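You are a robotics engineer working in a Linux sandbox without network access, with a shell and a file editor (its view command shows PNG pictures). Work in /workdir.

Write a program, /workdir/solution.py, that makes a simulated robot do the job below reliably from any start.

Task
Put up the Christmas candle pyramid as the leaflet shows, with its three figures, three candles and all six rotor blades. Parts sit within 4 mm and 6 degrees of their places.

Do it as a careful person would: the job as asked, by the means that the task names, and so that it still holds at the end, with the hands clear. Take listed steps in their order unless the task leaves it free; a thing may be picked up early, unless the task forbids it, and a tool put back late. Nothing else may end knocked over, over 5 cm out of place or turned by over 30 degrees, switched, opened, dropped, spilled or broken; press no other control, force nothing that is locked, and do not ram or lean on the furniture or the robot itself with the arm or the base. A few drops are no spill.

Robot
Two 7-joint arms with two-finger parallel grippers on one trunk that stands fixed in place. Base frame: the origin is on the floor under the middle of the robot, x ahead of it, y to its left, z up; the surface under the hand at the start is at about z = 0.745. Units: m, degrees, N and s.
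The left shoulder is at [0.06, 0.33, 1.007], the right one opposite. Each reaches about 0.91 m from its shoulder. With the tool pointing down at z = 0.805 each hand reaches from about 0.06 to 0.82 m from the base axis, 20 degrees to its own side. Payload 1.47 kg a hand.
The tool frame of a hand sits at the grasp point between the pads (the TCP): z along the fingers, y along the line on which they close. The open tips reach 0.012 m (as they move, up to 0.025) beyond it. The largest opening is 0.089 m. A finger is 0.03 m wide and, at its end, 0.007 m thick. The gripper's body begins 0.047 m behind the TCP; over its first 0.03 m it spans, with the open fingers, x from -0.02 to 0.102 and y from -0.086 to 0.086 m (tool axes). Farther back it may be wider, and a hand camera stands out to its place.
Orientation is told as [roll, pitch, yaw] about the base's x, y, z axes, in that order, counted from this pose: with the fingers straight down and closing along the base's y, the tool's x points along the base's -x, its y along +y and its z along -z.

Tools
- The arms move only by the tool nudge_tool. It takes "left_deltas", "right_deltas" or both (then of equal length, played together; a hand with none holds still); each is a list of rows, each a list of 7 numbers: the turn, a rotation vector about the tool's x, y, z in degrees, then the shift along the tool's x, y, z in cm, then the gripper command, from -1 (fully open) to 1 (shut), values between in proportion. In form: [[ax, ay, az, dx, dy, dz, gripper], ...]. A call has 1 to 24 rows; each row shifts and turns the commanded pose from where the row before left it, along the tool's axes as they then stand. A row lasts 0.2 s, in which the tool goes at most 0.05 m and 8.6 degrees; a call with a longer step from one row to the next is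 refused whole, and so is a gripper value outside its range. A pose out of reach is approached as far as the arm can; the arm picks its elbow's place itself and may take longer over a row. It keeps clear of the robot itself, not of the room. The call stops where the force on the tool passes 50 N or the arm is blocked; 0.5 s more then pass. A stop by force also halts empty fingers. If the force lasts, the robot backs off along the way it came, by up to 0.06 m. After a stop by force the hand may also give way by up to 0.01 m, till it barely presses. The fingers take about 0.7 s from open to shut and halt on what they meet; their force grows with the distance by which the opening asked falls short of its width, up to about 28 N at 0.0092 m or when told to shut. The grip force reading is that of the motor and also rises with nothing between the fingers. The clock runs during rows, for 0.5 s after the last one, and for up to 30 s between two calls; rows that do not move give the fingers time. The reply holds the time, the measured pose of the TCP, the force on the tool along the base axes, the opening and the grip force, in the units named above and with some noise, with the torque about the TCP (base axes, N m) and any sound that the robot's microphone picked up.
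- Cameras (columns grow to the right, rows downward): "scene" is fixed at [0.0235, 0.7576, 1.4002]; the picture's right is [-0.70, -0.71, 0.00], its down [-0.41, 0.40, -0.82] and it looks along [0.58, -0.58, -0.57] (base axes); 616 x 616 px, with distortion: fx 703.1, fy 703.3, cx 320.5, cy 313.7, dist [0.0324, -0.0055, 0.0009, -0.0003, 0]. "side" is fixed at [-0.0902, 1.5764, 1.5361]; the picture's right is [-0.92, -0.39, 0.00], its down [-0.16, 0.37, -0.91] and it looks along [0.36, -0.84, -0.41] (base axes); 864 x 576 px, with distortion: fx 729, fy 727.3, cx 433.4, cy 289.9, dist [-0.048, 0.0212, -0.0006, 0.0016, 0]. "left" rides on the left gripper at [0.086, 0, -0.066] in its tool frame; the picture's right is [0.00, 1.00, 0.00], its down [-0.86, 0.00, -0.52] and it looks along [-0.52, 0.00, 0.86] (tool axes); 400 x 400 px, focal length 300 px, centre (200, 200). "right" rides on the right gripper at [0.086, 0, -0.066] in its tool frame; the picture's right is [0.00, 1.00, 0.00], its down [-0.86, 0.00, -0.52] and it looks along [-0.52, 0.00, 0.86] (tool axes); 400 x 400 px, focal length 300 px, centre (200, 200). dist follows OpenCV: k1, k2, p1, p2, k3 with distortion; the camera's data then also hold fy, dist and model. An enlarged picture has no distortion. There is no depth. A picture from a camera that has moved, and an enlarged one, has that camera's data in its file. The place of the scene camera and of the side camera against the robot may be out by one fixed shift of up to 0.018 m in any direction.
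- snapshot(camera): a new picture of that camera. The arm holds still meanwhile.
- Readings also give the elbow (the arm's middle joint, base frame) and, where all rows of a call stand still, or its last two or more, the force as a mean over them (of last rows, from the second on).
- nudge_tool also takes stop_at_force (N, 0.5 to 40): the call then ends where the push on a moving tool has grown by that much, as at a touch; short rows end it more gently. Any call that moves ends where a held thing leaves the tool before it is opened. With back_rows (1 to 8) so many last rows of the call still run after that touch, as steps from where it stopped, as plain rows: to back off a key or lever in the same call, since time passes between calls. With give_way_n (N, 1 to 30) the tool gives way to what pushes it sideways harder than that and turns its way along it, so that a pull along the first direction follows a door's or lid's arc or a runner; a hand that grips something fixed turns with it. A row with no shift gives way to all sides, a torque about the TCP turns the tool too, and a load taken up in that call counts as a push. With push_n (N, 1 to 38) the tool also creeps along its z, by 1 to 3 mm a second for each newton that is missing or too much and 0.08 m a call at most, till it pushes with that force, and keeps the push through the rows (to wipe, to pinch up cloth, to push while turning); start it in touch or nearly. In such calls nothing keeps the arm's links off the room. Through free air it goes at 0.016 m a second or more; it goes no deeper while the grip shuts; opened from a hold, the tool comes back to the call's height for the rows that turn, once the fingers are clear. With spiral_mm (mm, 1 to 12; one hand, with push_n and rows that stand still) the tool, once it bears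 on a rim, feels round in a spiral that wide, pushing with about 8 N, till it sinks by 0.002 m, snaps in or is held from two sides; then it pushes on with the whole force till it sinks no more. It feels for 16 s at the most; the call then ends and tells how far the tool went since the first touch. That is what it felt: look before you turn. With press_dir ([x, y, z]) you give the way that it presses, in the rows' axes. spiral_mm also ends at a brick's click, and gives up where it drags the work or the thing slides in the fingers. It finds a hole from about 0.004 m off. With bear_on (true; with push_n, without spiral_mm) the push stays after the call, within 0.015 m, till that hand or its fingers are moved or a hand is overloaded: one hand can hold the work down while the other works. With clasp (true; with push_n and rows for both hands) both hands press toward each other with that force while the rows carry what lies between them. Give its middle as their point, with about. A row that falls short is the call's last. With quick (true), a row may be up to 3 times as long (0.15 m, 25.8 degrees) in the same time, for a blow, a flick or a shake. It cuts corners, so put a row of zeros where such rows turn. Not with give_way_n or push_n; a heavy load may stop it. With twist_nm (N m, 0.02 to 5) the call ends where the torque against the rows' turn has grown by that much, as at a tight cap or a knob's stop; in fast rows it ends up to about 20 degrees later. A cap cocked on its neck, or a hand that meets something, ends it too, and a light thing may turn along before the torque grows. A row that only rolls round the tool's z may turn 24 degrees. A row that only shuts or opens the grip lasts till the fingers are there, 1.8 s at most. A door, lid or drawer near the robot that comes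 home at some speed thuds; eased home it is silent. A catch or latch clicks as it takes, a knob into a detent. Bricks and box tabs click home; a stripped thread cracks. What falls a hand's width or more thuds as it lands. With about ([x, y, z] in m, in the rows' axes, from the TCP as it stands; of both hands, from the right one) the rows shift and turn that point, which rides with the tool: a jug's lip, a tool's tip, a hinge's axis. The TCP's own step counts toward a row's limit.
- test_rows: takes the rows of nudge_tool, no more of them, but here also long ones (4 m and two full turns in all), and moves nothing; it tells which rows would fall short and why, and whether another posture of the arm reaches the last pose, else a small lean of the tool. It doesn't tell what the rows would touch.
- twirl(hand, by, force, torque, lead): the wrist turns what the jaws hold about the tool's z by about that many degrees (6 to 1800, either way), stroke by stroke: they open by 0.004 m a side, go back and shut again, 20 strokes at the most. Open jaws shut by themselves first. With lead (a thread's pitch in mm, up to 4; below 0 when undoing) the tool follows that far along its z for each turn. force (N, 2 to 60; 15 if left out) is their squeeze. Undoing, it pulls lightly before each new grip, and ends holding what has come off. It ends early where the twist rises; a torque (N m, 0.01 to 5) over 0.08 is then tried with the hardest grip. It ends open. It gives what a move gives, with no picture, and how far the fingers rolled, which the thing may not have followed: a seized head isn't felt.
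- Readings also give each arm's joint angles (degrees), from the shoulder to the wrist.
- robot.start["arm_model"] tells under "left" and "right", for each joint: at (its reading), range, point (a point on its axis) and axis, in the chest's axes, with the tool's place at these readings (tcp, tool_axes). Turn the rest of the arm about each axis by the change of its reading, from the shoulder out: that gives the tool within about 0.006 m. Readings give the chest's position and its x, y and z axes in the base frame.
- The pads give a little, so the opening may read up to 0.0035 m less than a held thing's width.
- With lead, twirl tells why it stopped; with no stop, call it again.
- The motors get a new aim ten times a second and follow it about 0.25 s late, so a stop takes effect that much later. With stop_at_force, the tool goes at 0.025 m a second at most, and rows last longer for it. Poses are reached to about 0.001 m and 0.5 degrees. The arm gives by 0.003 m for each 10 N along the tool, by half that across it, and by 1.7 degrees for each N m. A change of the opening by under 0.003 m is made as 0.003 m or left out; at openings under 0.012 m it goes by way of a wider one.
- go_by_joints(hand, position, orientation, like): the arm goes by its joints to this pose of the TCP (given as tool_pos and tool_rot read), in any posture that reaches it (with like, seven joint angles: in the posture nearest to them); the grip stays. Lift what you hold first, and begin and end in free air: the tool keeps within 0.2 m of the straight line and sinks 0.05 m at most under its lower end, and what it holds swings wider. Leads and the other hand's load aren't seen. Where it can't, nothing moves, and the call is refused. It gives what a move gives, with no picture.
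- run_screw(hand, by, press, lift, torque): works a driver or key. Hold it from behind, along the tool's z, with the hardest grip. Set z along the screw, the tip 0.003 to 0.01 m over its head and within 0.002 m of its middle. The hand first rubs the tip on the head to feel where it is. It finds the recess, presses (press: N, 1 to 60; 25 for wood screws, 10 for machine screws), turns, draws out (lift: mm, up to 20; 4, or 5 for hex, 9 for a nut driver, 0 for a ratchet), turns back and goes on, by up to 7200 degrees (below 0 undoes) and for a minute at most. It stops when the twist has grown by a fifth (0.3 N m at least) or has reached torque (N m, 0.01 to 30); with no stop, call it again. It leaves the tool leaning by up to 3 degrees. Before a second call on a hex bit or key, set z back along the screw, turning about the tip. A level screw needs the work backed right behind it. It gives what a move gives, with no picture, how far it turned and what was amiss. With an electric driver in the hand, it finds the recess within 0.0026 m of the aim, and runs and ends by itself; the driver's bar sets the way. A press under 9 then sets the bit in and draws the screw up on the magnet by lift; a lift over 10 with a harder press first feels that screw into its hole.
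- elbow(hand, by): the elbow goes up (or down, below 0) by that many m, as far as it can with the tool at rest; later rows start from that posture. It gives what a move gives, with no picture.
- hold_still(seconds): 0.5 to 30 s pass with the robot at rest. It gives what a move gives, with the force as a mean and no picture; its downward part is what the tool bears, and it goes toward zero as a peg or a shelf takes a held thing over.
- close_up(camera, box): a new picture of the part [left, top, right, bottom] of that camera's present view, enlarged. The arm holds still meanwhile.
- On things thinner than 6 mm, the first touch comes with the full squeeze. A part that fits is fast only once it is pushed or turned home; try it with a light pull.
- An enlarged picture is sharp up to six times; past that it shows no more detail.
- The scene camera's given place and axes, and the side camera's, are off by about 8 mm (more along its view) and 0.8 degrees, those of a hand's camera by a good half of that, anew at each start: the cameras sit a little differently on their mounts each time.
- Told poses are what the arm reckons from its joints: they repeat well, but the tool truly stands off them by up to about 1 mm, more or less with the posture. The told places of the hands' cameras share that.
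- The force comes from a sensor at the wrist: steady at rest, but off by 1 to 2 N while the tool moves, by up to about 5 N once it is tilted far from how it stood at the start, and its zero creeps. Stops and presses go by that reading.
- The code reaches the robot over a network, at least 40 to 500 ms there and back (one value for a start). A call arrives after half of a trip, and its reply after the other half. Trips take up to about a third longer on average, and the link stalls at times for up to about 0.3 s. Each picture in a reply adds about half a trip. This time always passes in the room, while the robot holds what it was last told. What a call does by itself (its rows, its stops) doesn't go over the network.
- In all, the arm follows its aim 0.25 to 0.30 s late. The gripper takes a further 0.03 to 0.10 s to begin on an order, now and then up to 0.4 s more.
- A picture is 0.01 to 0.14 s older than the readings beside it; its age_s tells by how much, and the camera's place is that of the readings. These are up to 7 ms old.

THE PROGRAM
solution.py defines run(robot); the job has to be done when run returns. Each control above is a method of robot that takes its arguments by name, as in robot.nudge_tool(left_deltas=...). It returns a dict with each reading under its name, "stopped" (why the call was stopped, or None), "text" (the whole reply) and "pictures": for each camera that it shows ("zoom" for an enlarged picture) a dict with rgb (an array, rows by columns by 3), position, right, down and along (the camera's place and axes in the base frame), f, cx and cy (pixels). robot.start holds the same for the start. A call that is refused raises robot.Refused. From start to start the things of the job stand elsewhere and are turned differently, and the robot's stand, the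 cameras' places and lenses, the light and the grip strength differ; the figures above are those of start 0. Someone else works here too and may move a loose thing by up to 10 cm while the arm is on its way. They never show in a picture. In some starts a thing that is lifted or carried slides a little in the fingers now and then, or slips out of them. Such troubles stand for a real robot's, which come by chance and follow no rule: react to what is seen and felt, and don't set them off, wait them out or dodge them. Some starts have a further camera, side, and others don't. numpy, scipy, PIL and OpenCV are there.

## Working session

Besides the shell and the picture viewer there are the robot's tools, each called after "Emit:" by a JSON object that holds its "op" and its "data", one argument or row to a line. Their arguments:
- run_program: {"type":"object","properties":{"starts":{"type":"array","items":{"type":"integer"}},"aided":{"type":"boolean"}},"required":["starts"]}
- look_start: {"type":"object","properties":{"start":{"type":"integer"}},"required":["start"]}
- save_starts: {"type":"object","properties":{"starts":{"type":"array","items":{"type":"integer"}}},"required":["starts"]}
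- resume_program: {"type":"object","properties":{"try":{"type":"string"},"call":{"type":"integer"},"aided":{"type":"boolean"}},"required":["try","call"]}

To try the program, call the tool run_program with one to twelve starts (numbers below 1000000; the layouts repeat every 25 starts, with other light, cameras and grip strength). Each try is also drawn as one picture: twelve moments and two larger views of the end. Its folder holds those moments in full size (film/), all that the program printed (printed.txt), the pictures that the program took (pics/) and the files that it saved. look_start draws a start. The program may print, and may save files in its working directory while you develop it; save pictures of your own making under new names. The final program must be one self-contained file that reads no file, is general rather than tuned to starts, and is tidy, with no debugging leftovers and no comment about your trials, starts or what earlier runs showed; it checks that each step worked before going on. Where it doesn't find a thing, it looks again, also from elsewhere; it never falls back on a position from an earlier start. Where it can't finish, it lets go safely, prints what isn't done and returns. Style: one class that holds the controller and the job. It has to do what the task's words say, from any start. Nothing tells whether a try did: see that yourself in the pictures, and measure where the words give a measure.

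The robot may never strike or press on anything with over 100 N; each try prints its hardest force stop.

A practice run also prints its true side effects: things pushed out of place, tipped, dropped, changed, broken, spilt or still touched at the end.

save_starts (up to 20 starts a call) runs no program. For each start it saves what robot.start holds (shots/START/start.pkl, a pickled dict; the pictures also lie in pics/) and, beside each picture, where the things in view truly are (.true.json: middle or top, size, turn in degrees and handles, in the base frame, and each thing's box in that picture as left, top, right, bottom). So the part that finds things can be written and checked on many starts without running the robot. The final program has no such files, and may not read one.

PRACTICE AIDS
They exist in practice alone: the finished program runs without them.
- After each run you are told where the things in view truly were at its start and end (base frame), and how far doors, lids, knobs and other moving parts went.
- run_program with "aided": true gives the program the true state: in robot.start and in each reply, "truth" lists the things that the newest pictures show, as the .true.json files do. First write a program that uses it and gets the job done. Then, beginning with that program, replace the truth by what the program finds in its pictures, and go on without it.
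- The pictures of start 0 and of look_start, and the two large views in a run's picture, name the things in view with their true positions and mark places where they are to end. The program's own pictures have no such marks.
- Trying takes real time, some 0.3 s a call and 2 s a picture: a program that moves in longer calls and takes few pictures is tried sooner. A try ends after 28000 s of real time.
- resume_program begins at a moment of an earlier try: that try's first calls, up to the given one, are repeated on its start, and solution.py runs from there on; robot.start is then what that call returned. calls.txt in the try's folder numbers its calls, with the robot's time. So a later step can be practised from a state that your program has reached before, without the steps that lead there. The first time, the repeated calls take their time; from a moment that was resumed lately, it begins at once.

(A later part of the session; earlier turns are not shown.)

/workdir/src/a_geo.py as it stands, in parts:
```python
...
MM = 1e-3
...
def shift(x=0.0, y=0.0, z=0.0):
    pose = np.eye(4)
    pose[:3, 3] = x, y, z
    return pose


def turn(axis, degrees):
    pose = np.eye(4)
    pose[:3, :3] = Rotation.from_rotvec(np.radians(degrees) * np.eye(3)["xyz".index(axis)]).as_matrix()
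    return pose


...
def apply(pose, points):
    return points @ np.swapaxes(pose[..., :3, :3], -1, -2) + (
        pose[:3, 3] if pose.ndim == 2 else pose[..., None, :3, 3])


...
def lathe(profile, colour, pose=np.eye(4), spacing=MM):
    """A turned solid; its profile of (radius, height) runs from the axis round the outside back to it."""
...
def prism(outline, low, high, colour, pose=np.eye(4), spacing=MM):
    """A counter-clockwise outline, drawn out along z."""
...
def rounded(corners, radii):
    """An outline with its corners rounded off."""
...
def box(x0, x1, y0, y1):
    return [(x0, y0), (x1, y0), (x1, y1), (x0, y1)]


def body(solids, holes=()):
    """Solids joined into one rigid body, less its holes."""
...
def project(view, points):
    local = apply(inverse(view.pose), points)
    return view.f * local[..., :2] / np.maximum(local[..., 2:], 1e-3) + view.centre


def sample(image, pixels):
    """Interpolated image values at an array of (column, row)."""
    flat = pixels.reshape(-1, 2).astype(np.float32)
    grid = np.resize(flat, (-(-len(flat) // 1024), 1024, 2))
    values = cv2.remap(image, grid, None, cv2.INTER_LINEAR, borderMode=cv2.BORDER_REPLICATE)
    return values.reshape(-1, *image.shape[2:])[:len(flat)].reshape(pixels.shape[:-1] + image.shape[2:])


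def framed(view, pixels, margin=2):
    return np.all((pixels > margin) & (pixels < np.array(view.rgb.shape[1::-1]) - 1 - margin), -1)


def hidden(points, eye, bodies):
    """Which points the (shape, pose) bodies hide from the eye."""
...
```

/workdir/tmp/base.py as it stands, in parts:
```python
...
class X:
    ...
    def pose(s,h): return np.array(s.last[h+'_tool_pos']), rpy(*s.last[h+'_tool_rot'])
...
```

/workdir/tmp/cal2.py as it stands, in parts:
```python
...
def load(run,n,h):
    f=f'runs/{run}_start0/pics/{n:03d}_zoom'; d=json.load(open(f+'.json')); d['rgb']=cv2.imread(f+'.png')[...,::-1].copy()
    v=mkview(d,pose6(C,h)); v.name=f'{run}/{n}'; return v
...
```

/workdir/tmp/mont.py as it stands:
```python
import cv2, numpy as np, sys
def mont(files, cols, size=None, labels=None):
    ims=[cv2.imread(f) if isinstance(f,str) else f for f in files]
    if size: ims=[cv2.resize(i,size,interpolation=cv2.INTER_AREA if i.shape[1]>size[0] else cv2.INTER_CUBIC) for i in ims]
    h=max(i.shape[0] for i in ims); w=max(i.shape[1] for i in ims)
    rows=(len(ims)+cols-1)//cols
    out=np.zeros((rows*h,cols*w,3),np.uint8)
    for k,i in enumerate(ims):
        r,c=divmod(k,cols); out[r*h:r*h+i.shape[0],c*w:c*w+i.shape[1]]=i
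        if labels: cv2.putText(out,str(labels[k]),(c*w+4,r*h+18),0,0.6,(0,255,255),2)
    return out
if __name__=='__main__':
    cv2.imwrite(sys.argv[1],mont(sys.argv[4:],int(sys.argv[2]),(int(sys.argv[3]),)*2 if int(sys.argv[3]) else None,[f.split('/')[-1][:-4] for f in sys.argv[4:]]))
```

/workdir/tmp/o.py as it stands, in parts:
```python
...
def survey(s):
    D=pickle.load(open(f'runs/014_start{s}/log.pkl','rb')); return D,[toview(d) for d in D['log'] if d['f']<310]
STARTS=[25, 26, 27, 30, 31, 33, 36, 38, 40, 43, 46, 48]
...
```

View /workdir/tmp/a.png

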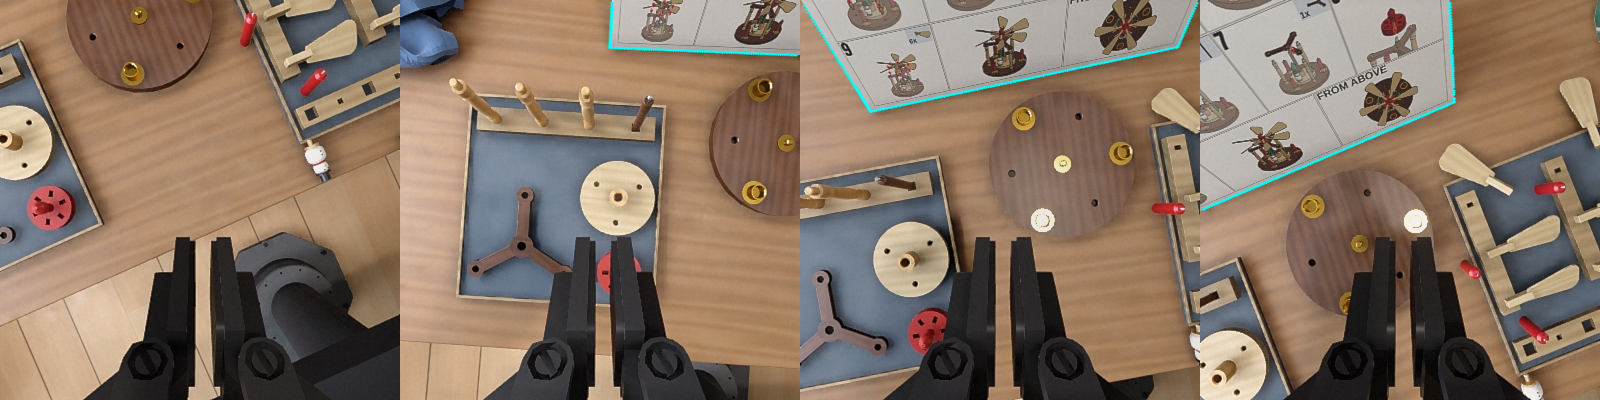

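```bash
cd /workdir; cat > src/b_parts.py <<'EOF'


# ---------------------------------------------------------------- the kit (mm; z is up as each part ends)

def turned(outline, colour, pose=np.eye(4), spacing=MM):
    """A turned solid from the (radius, height) corners of its outside."""
    return lathe([(0, outline[0][1]), *outline, (0, outline[-1][1])], colour, pose, spacing)


def around(radius, height, count, first=0):
    return [turn("z", first + 360 * i / count) @ shift(radius * MM, 0, height * MM) for i in range(count)]


def tray(racks):
    rims = [(-135, -131, -130, 130), (131, 135, -130, 130), (-135, 135, -130, -126), (-135, 135, 126, 130)]
    return body([prism(box(-134, 134, -129, 129), 0, 6, "blue", spacing=3 * MM),
                 *[prism(box(*rim), 5, 9.5, "pale", spacing=2 * MM) for rim in rims],
                 *[prism(box(*rack[:4]), 5, rack[4], "pale", spacing=2 * MM) for rack in racks]])


FIGURE_FOOT = turned([(2.2, 0), (3, 0.8), (3, 8), (9, 8.01), (9, 11)], "pale")
SHAPES = {
    "plinth": body(
        [turned([(94.9, 0), (94.9, 16)], "dark", spacing=2 * MM),
         turned([(11, 15), (11, 18), (4, 18.01), (4, 25.8), (2.8, 27)], "brass", spacing=0.6 * MM),
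         *[turned([(15, 15), (15, 18), (9.6, 18.01), (9.6, 31), (8.4, 31), (7.3, 29.8), (7.3, 18)], "brass", place,
                  0.6 * MM) for place in around(77, 0, 3)]],
        [turned([(4.2, 4), (4.2, 15.1), (5.1, 16), (5.11, 17)], "", place, 0.6 * MM) for place in around(66, 0, 3, 60)]),
    "turntable": body(
        [turned([(48, 0), (48, 11), (11, 11.01), (11, 34), (6.4, 34), (5.2, 32.8), (5.2, 14)], "pale")],
        [turned([(3.25, 2), (3.25, 10.2), (4.1, 11), (4.11, 12)], "", place, 0.5 * MM) for place in around(32, 0, 3)]),
    "fir": body([FIGURE_FOOT, turned([(3.6, 10), (3.6, 15.8), (12.5, 15.81), (8.2, 28.5), (11.2, 28.51), (6.5, 41.2),
                                      (8.6, 41.21), (0.8, 60)], "green")]),
    "snowman": body([FIGURE_FOOT,
                     turned([(6, 10.8), (9.8, 13), (11.5, 16.3), (11.5, 25.3), (10, 28.8), (6.5, 31.3), (6.5, 34),
                             (8.7, 36.4), (8.7, 42.5), (7, 45.3), (5, 46.5)], "white"),
                     turned([(6.8, 31.2), (8, 32.5), (6.8, 33.9)], "red"),
                     turned([(9, 46.2), (9, 47.7), (5.7, 47.71), (6.2, 58)], "black")]),
    "candle": body([turned([(6.2, 0), (7, 0.8), (7, 49.5), (3.5, 52)], "red"), turned([(0.6, 51), (0.6, 55)], "white")]),
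    "pillar": body([turned([(3.1, 0), (4, 0.9), (4, 10), (7, 10.01), (7, 23), (5, 25.8), (7, 29.5), (5.4, 33.5), (6.6, 51),
                            (7, 72), (5.4, 94), (7, 98), (5, 101.7), (7, 104.5), (7, 117), (4, 117.01), (4, 126.1),
                            (3.1, 127)], "pale")]),
    "shaft": body([turned([(4, 0), (5, 1), (5, 112), (4, 113)], "dark"),
                   turned([(2.5, 112), (2.5, 121.8), (1.3, 123)], "steel", spacing=0.5 * MM)]),
    "yoke": body([turned([(15, 0), (15, 8)], "dark"), *[turned([(11, 0), (11, 8)], "dark", end) for end in around(66, 0, 3)],
                  *[prism(box(9, 61, -7.8, 7.8), 0, 8, "dark", arm) for arm in around(0, 0, 3)]],
                 [turned([(radius, -1), (radius, 0), (radius, 8), (radius, 9)], "", place, 0.6 * MM, True)
                  for radius, place in [(5.9, np.eye(4))] + [(4.5, end) for end in around(66, 0, 3)]]),
    "hub": body([turned([(28, 0), (28, 14), (6, 14.01), (4.9, 26), (7.9, 30), (7.9, 37), (2, 47)], "red")],
                [prism(box(-4.2, 4.2, -2.75, 2.75), -11.7, 0, "", slot, 0.5 * MM) for slot in around(18, 14, 6)]),
    "blade": body([prism(rounded([(24, -10.1), (96, -23.1), (96, 23.1), (24, 10.1)], [3, 12.2, 12.2, 3]), -1.05, 1.05,
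                         "pale", shift(0, 0, 5.2 * MM) @ turn("x", 32)),
                   prism(box(-4.9, 29.8, -4.4, 4.4), 0, 10.3, "pale", spacing=0.5 * MM),
                   prism(box(-3.95, 3.95, -2.4, 2.4), -11, 0.5, "pale", spacing=0.5 * MM)]),
    "frame tray": tray([(85, 115.5, -116, 116, 18)]),
    "blade tray": tray([(-117.6, -89.7, -120, 120, 15.5), (-49.6, 114.4, 96.2, 121.8, 20), (-49.6, 114.4, -26.3, -1.3, 20)]),
    "leaflet": body([prism(box(0, 2, -210.5, 210.5), 0, 313, "white", shift(0, 0, 3 * MM) @ turn("y", 29.5), 3 * MM)]),
}
EOF
python3 - <<'EOF'
s=open('/workdir/src/b_parts.py').read()
s=s.replace('''[turned([(radius, -1), (radius, 0), (radius, 8), (radius, 9)], "", place, 0.6 * MM, True)''','''[turned([(radius - 0.9, -1), (radius, 0), (radius, 8), (radius - 0.9, 9)], "", place, 0.6 * MM)''')
open('/workdir/src/b_parts.py','w').write(s)
EOF
cat > tmp/tr.py <<'EOF'
NAME={'pyramid plinth':'plinth','turntable':'turntable','wooden snowman':'snowman','wooden fir':'fir','slim red candle':'candle','turned pillar':'pillar','pyramid shaft':'shaft','three-armed yoke':'yoke','rotor hub':'hub','rotor blade':'blade'}
def truth(s):
    T={}
    for f in glob.glob(f'/workdir/shots/{s%25}/pics/*.true.json'):
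        for t in json.load(open(f))['things']: T[(t['name'],tuple(t['centre']))]=t
    return [dict(t,kind=NAME[t['name']]) for t in T.values()]
EOF
cat > tmp/col.py <<'EOF'
exec(open('tmp/o.py').read()); exec(open('tmp/tr.py').read())
import collections
pts=collections.defaultdict(list)
def feats(v):
    t=v.tone; f=np.dstack([t[...,0]-t[...,1],t[...,1]-t[...,2],t.mean(-1)])
    m=(np.abs(f[...,0]-.3)<.14)&(np.abs(f[...,1]-.3)<.2); return f,np.median(f[m],0),m.mean()
for s in STARTS:
    D,V=survey(s); T=truth(s); F=[feats(v) for v in V]
    print(s,np.round([F[i][1] for i in (0,3,6,9)],2).tolist(),min(f[2] for f in F).round(2))
    items=[(t['kind'],shift(*t['centre'])@shift(*-SHAPES[t['kind']].middle)) for t in T if t['tilt']<3 and t['kind'] not in('blade','yoke')]
    for k,P in items:
        for v,(f,ref,_) in zip(V,F):
            sh=SHAPES[k]; i=np.random.choice(len(sh.skin),150); p=apply(P,sh.skin[i]); px=project(v,p)
            ok=framed(v,px)&(px[:,1]<225)
            if not ok.any(): continue
            ok&=~hidden(p,v.pose[:3,3],[(sh,P)])
            for c,x in zip(sh.colours[i][ok],sample(f,px[ok])-ref if ok.any() else []):
                if not(k=='plinth' and c=='brass'): pts[k+':'+c].append(x)
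    tt=[t for t in T if t['kind']=='turntable'][0]
    for v,(f,ref,_) in zip(V,F):
        i=np.random.randint(0,225,100),np.random.randint(0,400,100); pts['all'].extend(f[i]-ref)
im=np.zeros((500,1500,3),np.uint8)
cols={'all':(90,90,90),'plinth:dark':(255,0,255),'shaft:dark':(255,120,0),'turntable:pale':(0,255,255),'pillar:pale':(0,140,255),'candle:red':(0,0,255),'hub:red':(100,100,255),'fir:green':(0,255,0),'snowman:white':(255,255,255)}
for k,c in cols.items():
    x=np.array(pts[k]); x=x[np.random.choice(len(x),12000 if k=='all' else 1500)]; print(k,np.percentile(x,[10,50,90],axis=0).T.round(2).tolist())
    for a,b,l in x:
        cv2.circle(im,(int(300+a*300),int(250-b*350)),0,c); cv2.circle(im,(int(1000+a*300),int(200-l*200)),0,c)
cv2.imwrite('tmp/a.png',im)
EOF
python3 tmp/col.py
```

```text
25 [[0.20999999344348907, 0.20999999344348907, 5.059999942779541], [0.20000000298023224, 0.20999999344348907, 5.139999866485596], [0.2199999988079071, 0.23000000417232513, 4.900000095367432], [0.25999999046325684, 0.27000001072883606, 4.769999980926514]] 0.38
26 [[0.20000000298023224, 0.2199999988079071, 5.050000190734863], [0.2199999988079071, 0.23999999463558197, 5.03000020980835], [0.18000000715255737, 0.2199999988079071, 5.050000190734863], [0.1899999976158142, 0.25, 5.039999961853027]] 0.34
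27 [[0.20999999344348907, 0.25, 4.989999771118164], [0.2199999988079071, 0.23999999463558197, 4.920000076293945], [0.23000000417232513, 0.25999999046325684, 5.050000190734863], [0.25999999046325684, 0.2800000011920929, 5.019999980926514]] 0.45
30 [[0.20000000298023224, 0.1899999976158142, 5.210000038146973], [0.20999999344348907, 0.1899999976158142, 5.130000114440918], [0.18000000715255737, 0.2199999988079071, 5.110000133514404], [0.20000000298023224, 0.23999999463558197, 4.989999771118164]] 0.28
31 [[0.20999999344348907, 0.23999999463558197, 5.059999942779541], [0.2199999988079071, 0.23999999463558197, 4.949999809265137], [0.2199999988079071, 0.27000001072883606, 5.010000228881836], [0.23000000417232513, 0.27000001072883606, 4.960000038146973]] 0.38
33 [[0.18000000715255737, 0.2199999988079071, 5.010000228881836], [0.18000000715255737, 0.20999999344348907, 4.920000076293945], [0.18000000715255737, 0.20999999344348907, 5.059999942779541], [0.20000000298023224, 0.25999999046325684, 5.130000114440918]] 0.28
36 [[0.20000000298023224, 0.20999999344348907, 4.96999979019165], [0.20000000298023224, 0.2199999988079071, 5.0], [0.20999999344348907, 0.23999999463558197, 5.039999961853027], [0.2199999988079071, 0.25, 5.039999961853027]] 0.24
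38 [[0.20000000298023224, 0.2199999988079071, 5.099999904632568], [0.2199999988079071, 0.23999999463558197, 5.070000171661377], [0.1899999976158142, 0.25, 5.03000020980835], [0.20999999344348907, 0.25999999046325684, 4.940000057220459]] 0.34
40 [[0.20000000298023224, 0.2199999988079071, 5.019999980926514], [0.20999999344348907, 0.23000000417232513, 4.980000019073486], [0.20999999344348907, 0.2199999988079071, 4.829999923706055], [0.23999999463558197, 0.27000001072883606, 4.760000228881836]] 0.38
43 [[0.1899999976158142, 0.20999999344348907, 5.03000020980835], [0.20000000298023224, 0.23000000417232513, 5.119999885559082], [0.20999999344348907, 0.20999999344348907, 5.039999961853027], [0.23999999463558197, 0.25, 4.869999885559082]] 0.3
46 [[0.20000000298023224, 0.25, 4.989999771118164], [0.20000000298023224, 0.25, 5.070000171661377], [0.2199999988079071, 0.30000001192092896, 5.059999942779541], [0.25, 0.3199999928474426, 5.039999961853027]] 0.26
48 [[0.20000000298023224, 0.23999999463558197, 4.96999979019165], [0.1899999976158142, 0.20999999344348907, 5.039999961853027], [0.2199999988079071, 0.25999999046325684, 4.929999828338623], [0.20999999344348907, 0.23000000417232513, 4.909999847412109]] 0.4
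all [[-0.29, -0.02, 0.03], [-0.31, -0.04, 0.04], [-0.29, 0.0, 0.27]]
plinth:dark [[-0.05, 0.01, 0.1], [-0.19, -0.08, 0.05], [-0.57, -0.22, -0.02]]
shaft:dark [[-0.09, 0.01, 0.13], [-0.09, -0.01, 0.05], [-0.81, -0.4, 0.02]]
turntable:pale [[-0.16, -0.12, -0.05], [-0.13, -0.05, 0.03], [-0.33, 0.27, 0.39]]
pillar:pale [[-0.08, -0.03, 0.06], [-0.03, 0.06, 0.21], [-0.3, -0.05, 0.24]]
candle:red [[0.07, 0.39, 0.83], [-0.31, -0.11, 0.01], [-0.79, -0.41, -0.07]]
hub:red [[0.08, 0.48, 0.76], [-0.3, -0.23, -0.17], [-0.77, -0.27, -0.06]]
fir:green [[-0.82, -0.62, -0.3], [0.03, 0.16, 0.25], [-0.86, -0.48, -0.15]]
snowman:white [[-0.21, -0.16, -0.09], [-0.24, -0.2, -0.12], [-0.14, 0.13, 0.48]]
```

View /workdir/tmp/a.png

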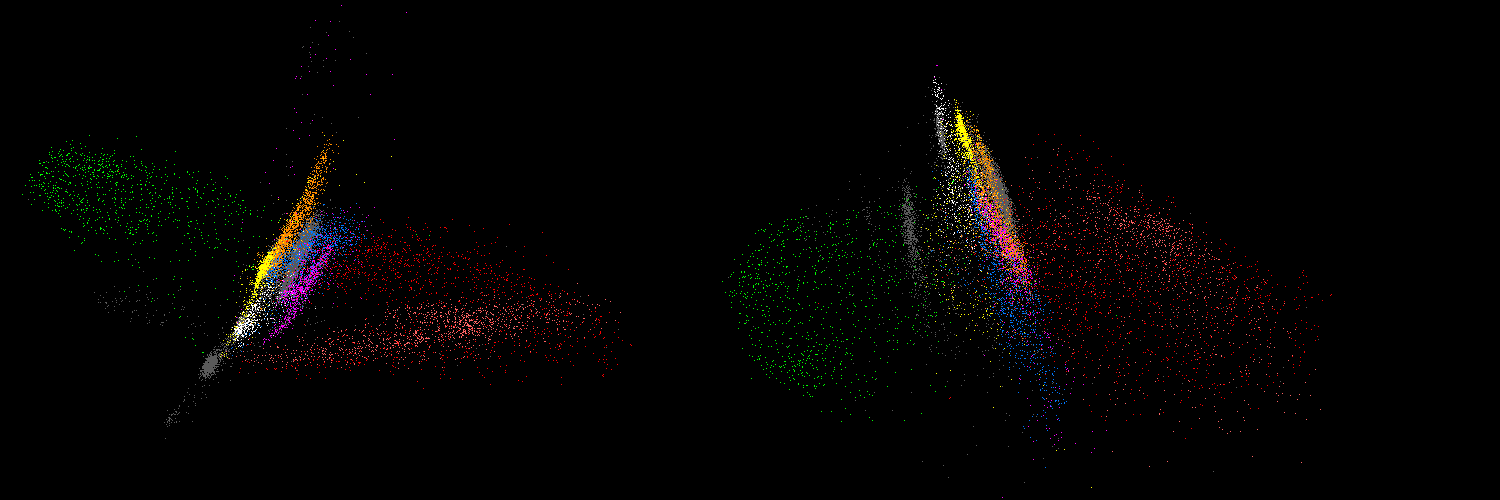

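```bash
cd /workdir; ls; ls src tmp; cat src/a_geo.py
```

```text
pics
runs
shots
solution.py
src
start0
tmp
src:
a_geo.py
b_parts.py
c_arm.py
e_job.py

tmp:
a.png
a_geo_old.py
b.png
base.py
c5.py
c6.py
cal1.pkl
cal1.py
cal2.py
cal3.py
cal4.py
cal5.py
cal6.py
cal7.py
col.py
dim_blade.pkl
dim_fir.pkl
dim_hub.pkl
dim_leaf.pkl
dim_ltray.pkl
dim_pillar.pkl
dim_plinth.pkl
dim_rtray.pkl
dim_shaft.pkl
dim_snow.pkl
dim_turntable.pkl
dim_yoke.pkl
e1.py
e2.py
e3.py
e4.py
e5.py
e6.py
h1.py
kin.py
mont.py
o.py
off.py
sw.py
tr.py
"""Puts up the candle pyramid in the leaflet's order, guided by the two hand cameras."""
from itertools import product
from types import SimpleNamespace as Record

import cv2
import numpy as np
from scipy.spatial.transform import Rotation

MM = 1e-3
UP = np.array([0.0, 0.0, 1.0])
TABLE = 0.745
HANDS = ("left", "right")


# ---------------------------------------------------------------- poses (4 x 4 matrices)

def shift(x=0.0, y=0.0, z=0.0):
    pose = np.eye(4)
    pose[:3, 3] = x, y, z
    return pose


def turn(axis, degrees):
    pose = np.eye(4)
    pose[:3, :3] = Rotation.from_rotvec(np.radians(degrees) * np.eye(3)["xyz".index(axis)]).as_matrix()
    return pose


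def screw(step):
    """The pose made of a shift (first three numbers) and a rotation vector (last three)."""
    pose = shift(*step[:3])
    pose[:3, :3] = Rotation.from_rotvec(step[3:]).as_matrix()
    return pose


def inverse(pose):
    return np.linalg.inv(pose)


def apply(pose, points):
    return points @ np.swapaxes(pose[..., :3, :3], -1, -2) + (
        pose[:3, 3] if pose.ndim == 2 else pose[..., None, :3, 3])


def norm(vectors):
    return np.linalg.norm(vectors, axis=-1)


def unit(vectors):
    return vectors / np.maximum(norm(vectors), 1e-12)[..., None]


def angle_between(a, b):
    return np.degrees(np.arccos(np.clip(np.sum(unit(a) * unit(b), -1), -1, 1)))


def heading(vector):
    return np.degrees(np.arctan2(vector[..., 1], vector[..., 0]))


def polar(radius, degrees):
    return radius * np.array([np.cos(np.radians(degrees)), np.sin(np.radians(degrees)), 0.0])


# ---------------------------------------------------------------- solids (given in mm)

def distance_field(outline):
    """Signed distance to a plane polygon, as a function of two coordinate arrays."""
    cell = max(0.06 * MM, np.ptp(outline, axis=0).max() / 700)
    low = outline.min(0) - 12 * MM
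    size = np.ceil((outline.max(0) + 12 * MM - low) / cell).astype(int)
    inside = np.zeros(size[::-1], np.uint8)
    cv2.fillPoly(inside, [np.round((outline - low) / cell * 16).astype(np.int32)], 1, shift=4)
    field = cell * (cv2.distanceTransform(1 - inside, cv2.DIST_L2, 5)
                    - np.maximum(cv2.distanceTransform(inside, cv2.DIST_L2, 5) - 1, 0))

    def distance(a, b):
        i, j = (a - low[0]) / cell, (b - low[1]) / cell
        near_i, near_j = np.clip(i, 0, size[0] - 1), np.clip(j, 0, size[1] - 1)
        return (field[(near_j + 0.5).astype(int), (near_i + 0.5).astype(int)]
                + cell * np.maximum(np.abs(i - near_i), np.abs(j - near_j)))
    return distance


def along(a, b, spacing):
    count = max(1, int(round(norm(b - a) / spacing)))
    return a + (b - a) * ((np.arange(count) + 0.5) / count)[:, None]


def edge_rows(points, tangent, face_a, face_b):
    """Edge samples: place, direction and the two faces' normals (zero for a sharp edge)."""
    rows = np.stack(np.broadcast_arrays(points, tangent, face_a, face_b), -2).reshape(-1, 4, 3).copy()
    rows[angle_between(rows[:, 2], rows[:, 3]) > 32, 2:] = 0
    return rows


def lathe(profile, colour, pose=np.eye(4), spacing=MM):
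    """A turned solid; its profile of (radius, height) runs from the axis round the outside back to it."""
    profile = np.array(profile, float) * MM
    field = distance_field(np.vstack([profile, profile[::-1] * [-1, 1]]))
    ways = unit(np.diff(profile, axis=0))
    normals = ways[:, ::-1] * [1, -1]

    def sweep(flat, angles):
        flat = np.reshape(flat, (-1, 1, 2))
        return np.stack(np.broadcast_arrays(flat[..., 0] * np.cos(angles), flat[..., 0] * np.sin(angles),
                                            flat[..., 1]), -1)

    def ring(radius, gap):
        return np.linspace(0, 2 * np.pi, max(8, int(2 * np.pi * radius / gap)), endpoint=False)

    edges, skin, meridians = [], [], np.radians(np.arange(0, 360, 6.0))
    for i, (a, b) in enumerate(zip(profile, profile[1:])):
        if i:
            angles = ring(a[0], spacing)
            edges.append(edge_rows(sweep(a, angles), sweep([1, 0], angles + np.pi / 2),
                                   sweep(normals[i - 1], angles), sweep(normals[i], angles)))
        if abs(normals[i, 0]) > 0.1:
            edges.append(edge_rows(sweep(along(a, b, spacing), meridians), sweep(ways[i], meridians),
                                   sweep(normals[i], meridians - np.radians(3)),
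                                   sweep(normals[i], meridians + np.radians(3))))
        skin += [sweep(p, ring(p[0], 2 * spacing))[0] for p in np.vstack([a, along(a, b, 2 * spacing)])]
    return solid(edges, skin, lambda p: field(np.hypot(p[..., 0], p[..., 1]), p[..., 2]), colour, pose)


def prism(outline, low, high, colour, pose=np.eye(4), spacing=MM):
    """A counter-clockwise outline, drawn out along z."""
    field = distance_field(np.array(outline, float) * MM)
    corners = np.pad(np.array(outline, float) * MM, ((0, 0), (0, 1)))
    low, high = low * MM, high * MM
    ways = unit(np.roll(corners, -1, 0) - corners)
    normals = np.cross(ways, UP)
    edges, skin = [], []
    for i, (a, b) in enumerate(zip(corners, np.roll(corners, -1, 0))):
        for z, face in ((low, -UP), (high, UP)):
            edges.append(edge_rows(along(a, b, spacing) + z * UP, ways[i], normals[i], face))
        edges.append(edge_rows(along(a + low * UP, a + high * UP, spacing), UP, normals[i - 1], normals[i]))
        skin += [np.vstack([a, along(a, b, 2 * spacing)]) + z * UP
                 for z in np.linspace(low, high, 2 + int((high - low) / (2.5 * spacing)))]
    x, y = np.meshgrid(*[np.arange(a, b, 2 * spacing) for a, b in zip(corners.min(0)[:2], corners.max(0))])
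    x, y = x[field(x, y) < 0], y[field(x, y) < 0]
    skin += [np.stack([x, y, np.full_like(x, z)], -1) for z in (low, high)]

    def distance(p):
        flat, tall = field(p[..., 0], p[..., 1]), np.maximum(low - p[..., 2], p[..., 2] - high)
        return np.hypot(np.maximum(flat, 0), np.maximum(tall, 0)) + np.minimum(np.maximum(flat, tall), 0)
    return solid(edges, skin, distance, colour, pose)


def solid(edges, skin, distance, colour, pose):
    edges, back = np.vstack(edges) @ pose[:3, :3].T, inverse(pose)
    edges[:, 0] += pose[:3, 3]
    return Record(edges=edges, skin=apply(pose, np.vstack(skin)), colour=colour,
                  distance=lambda p: distance(apply(back, p)))


def rounded(corners, radii):
    """An outline with its corners rounded off."""
    corners, outline = np.array(corners, float), []
    for a, b, c, radius in zip(np.roll(corners, 1, 0), corners, np.roll(corners, -1, 0), radii):
        back, on = unit(a - b), unit(c - b)
        half = np.radians(angle_between(back, on)) / 2
        middle = b + unit(back + on) * radius / np.sin(half)
        first = heading(b + back * radius / np.tan(half) - middle)
        outline += [middle + polar(radius, first + step)[:2]
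                    for step in np.linspace(0, 180 - 2 * np.degrees(half), 6)] if radius else [b]
    return outline


def box(x0, x1, y0, y1):
    return [(x0, y0), (x1, y0), (x1, y1), (x0, y1)]


def body(solids, holes=()):
    """Solids joined into one rigid body, less its holes."""
    def distance(p):
        depth = np.min([s.distance(p) for s in solids], 0)
        return np.max([depth] + [-h.distance(p) for h in holes], 0)

    edges = np.vstack([s.edges for s in (*solids, *holes)])
    skin = np.vstack([s.skin for s in solids])
    colours = np.concatenate([[s.colour] * len(s.skin) for s in solids])
    bare = np.abs(distance(skin)) < 0.3 * MM
    middle = (skin.min(0) + skin.max(0)) / 2
    return Record(edges=edges[np.abs(distance(edges[:, 0])) < 0.3 * MM], skin=skin[bare], colours=colours[bare],
                  distance=distance, middle=middle, half=skin.max(0) - middle, radius=norm(skin - middle).max())


def thinned(points, cell):
    return points[np.unique(np.round(points / cell), axis=0, return_index=True)[1]]


# ---------------------------------------------------------------- pictures

def project(view, points):
    local = apply(inverse(view.pose), points)
    return view.f * local[..., :2] / np.maximum(local[..., 2:], 1e-3) + view.centre


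def sample(image, pixels):
    """Interpolated image values at an array of (column, row)."""
    flat = pixels.reshape(-1, 2).astype(np.float32)
    grid = np.resize(flat, (-(-len(flat) // 1024), 1024, 2))
    values = cv2.remap(image, grid, None, cv2.INTER_LINEAR, borderMode=cv2.BORDER_REPLICATE)
    return values.reshape(-1, *image.shape[2:])[:len(flat)].reshape(pixels.shape[:-1] + image.shape[2:])


def framed(view, pixels, margin=2):
    return np.all((pixels > margin) & (pixels < np.array(view.rgb.shape[1::-1]) - 1 - margin), -1)


def hidden(points, eye, bodies):
    """Which points the (shape, pose) bodies hide from the eye."""
    covered = np.zeros(len(points), bool)
    for shape, pose in bodies:
        start, end = apply(inverse(pose), points), apply(inverse(pose), eye)
        way = unit(end - start)
        nearest = np.sum((shape.middle - start) * way, 1)
        chord = np.sqrt(np.maximum(shape.radius ** 2 - norm(start + nearest[:, None] * way - shape.middle) ** 2, 0))
        gone, last = np.maximum(nearest - chord, 0.8 * MM), np.minimum(nearest + chord, norm(end - start))
        live = np.flatnonzero(~covered & (gone < last))
        while len(live):
            depth = shape.distance(start[live] + gone[live, None] * way[live])
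            covered[live] = depth < -0.1 * MM
            gone[live] += np.maximum(depth, 0.8 * MM)
            live = live[~covered[live] & (gone[live] < last[live])]
    return covered


def visible_edges(view, shape, pose, others, most):
    """Points and directions of the edges of a body that the view should show."""
    eye = view.pose[:3, 3]
    sight = apply(inverse(pose), eye) - shape.edges[:, 0]
    edges = shape.edges[np.sum(shape.edges[:, 2] * sight, 1) * np.sum(shape.edges[:, 3] * sight, 1) <= 0]
    points, ways = apply(pose, edges[:, 0]), edges[:, 1] @ pose[:3, :3].T
    # Edges that run away from the camera are foreshortened, and thinned out to match.
    luck = np.random.default_rng(0).random(len(points))
    keep = np.flatnonzero(framed(view, project(view, points))
                          & (luck < 1.2 * norm(np.cross(ways, unit(eye - points)))))
    keep = keep[np.linspace(0, len(keep) - 1, min(len(keep), most)).astype(int)]
    keep = keep[~hidden(points[keep], eye, [(shape, pose), *view.hand, *others])]
    return points[keep], ways[keep]


def edge_strength(view, pixels, normals, reach):
    """How clearly an edge runs through each pixel offset along each normal (0 to 1)."""
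    offsets = np.arange(-reach - 1, reach + 1.01, 0.5)
    lines = pixels[:, None] + offsets[:, None] * normals[:, None]
    aside = (normals[:, ::-1] * [1.5, -1.5])[:, None]
    left, middle, right = (sample(view.tone, lines + k * aside) for k in (-1, 0, 1))
    across = norm((left + middle + right)[:, 4:] - (left + middle + right)[:, :-4]) / 3
    strength = np.maximum(across - norm(left - right)[:, 2:-2], 0)
    around = cv2.dilate(across, np.ones((1, 5), np.uint8))
    clear = strength ** 2 / (strength ** 2 + 0.05 ** 2)
    return clear * (across / np.maximum(around, 1e-6)) ** 12 * framed(view, lines[:, 2:-2], 0)


def fit(sights, pose, spread, frame=None, others=(), search=True):
    """Moves a rigid group until its edges lie on those in the pictures.

    sights lists (view, shape, the shape's pose in the group). spread tells how far the group may be
    off, along and about the axes of frame (mm, degrees). Returns the pose and the share of its edges
    that the pictures confirm.
    """
    if frame is None and sights:
        frame = shift(*apply(pose @ sights[0][2], sights[0][1].middle))
    scale = np.r_[np.multiply(spread[:3], MM), np.radians(spread[3:])]
    start, total, support, count = pose, np.zeros(6), 0.0, 0
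    for stage, widths in enumerate(((2.5, 1.8, 1.3), (1.8, 1.3, 1.0, 0.8), (1.0, 0.8, 0.8))):
        slopes, tables = [], []
        for view, shape, offset in sights:
            points, ways = visible_edges(view, shape, pose @ offset, others, 500)
            if len(points):
                pixels = project(view, points)
                normals = unit(project(view, points + 1e-4 * ways) - pixels)[:, ::-1] * [1, -1]
                moved = [apply(frame @ screw(step) @ inverse(frame), points) for step in np.diag(scale) / 100]
                slopes.append(np.stack([np.sum((project(view, p) - pixels) * normals, 1) for p in moved], 1) * 100)
                tables.append((view, pixels, normals))
        count = sum(map(len, slopes))
        if count < 25:
            return start, 0.0
        slope = np.vstack(slopes)
        reach = int(np.clip(2 * np.percentile(norm(slope), 80), 6, 90)) if search and not stage else 6
        table = np.vstack([edge_strength(*entry, reach) for entry in tables])
        offsets = np.arange(-reach, reach + 0.01, 0.5)
        step = best_guess(table, slope, reach) if search and not stage else np.zeros(6)
        for width in np.repeat(widths, 2):
            pull = table * np.exp(-0.5 * ((offsets - (slope @ step)[:, None]) / width) ** 2)
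            mass = pull.sum(1)
            weighted = slope.T * (mass / (mass + 0.5) / (12 * width ** 2))
            step = np.linalg.solve(weighted @ slope + np.eye(6),
                                   weighted @ (pull @ offsets / np.maximum(mass, 1e-9)) - total)
        total += step
        pose = frame @ screw(step * scale) @ inverse(frame) @ pose
        support = (table * (np.abs(offsets - (slope @ step)[:, None]) < 1.1)).max(1).mean()
    return pose, support * min(1.0, count / 80)


def best_guess(table, slope, reach):
    """A random search, coarse to fine, for the step that puts most edges on strong ones."""
    luck = np.random.default_rng(0)
    some = np.linspace(0, len(table) - 1, min(len(table), 220)).astype(int)
    table, slope = table[some], slope[some]
    best, scatter = np.zeros((1, 6)), 1.0
    axes, gains = np.linalg.svd(slope / np.sqrt(len(slope)), full_matrices=False)[:0:-1]
    for width in np.geomspace(max(reach / 9, 1.5), 1.2, 5):
        size = 2 * int(width * 1.5) + 1
        smooth = cv2.GaussianBlur(cv2.dilate(table, np.ones((1, size), np.uint8)), (0, 0), width * 1.4, sigmaY=0.01)
        smooth = np.pad(smooth, ((0, 0), (1, 1)))
        noise = luck.normal(size=(4000, 6)) * (scatter if len(best) == 1 else np.minimum(0.6, 1.2 * width / (gains + 1e-9)))
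        steps = np.vstack([best, best[luck.integers(len(best), size=len(noise))] + noise @ axes])
        columns = np.clip(2 * (steps @ slope.T + reach) + 1.5, 0, smooth.shape[1] - 1).astype(int)
        score = smooth[np.arange(len(smooth)), columns].mean(1) - 0.006 * np.sum(steps ** 2, 1)
        best = steps[np.argsort(-score)[:25]]
    return best[0]
```

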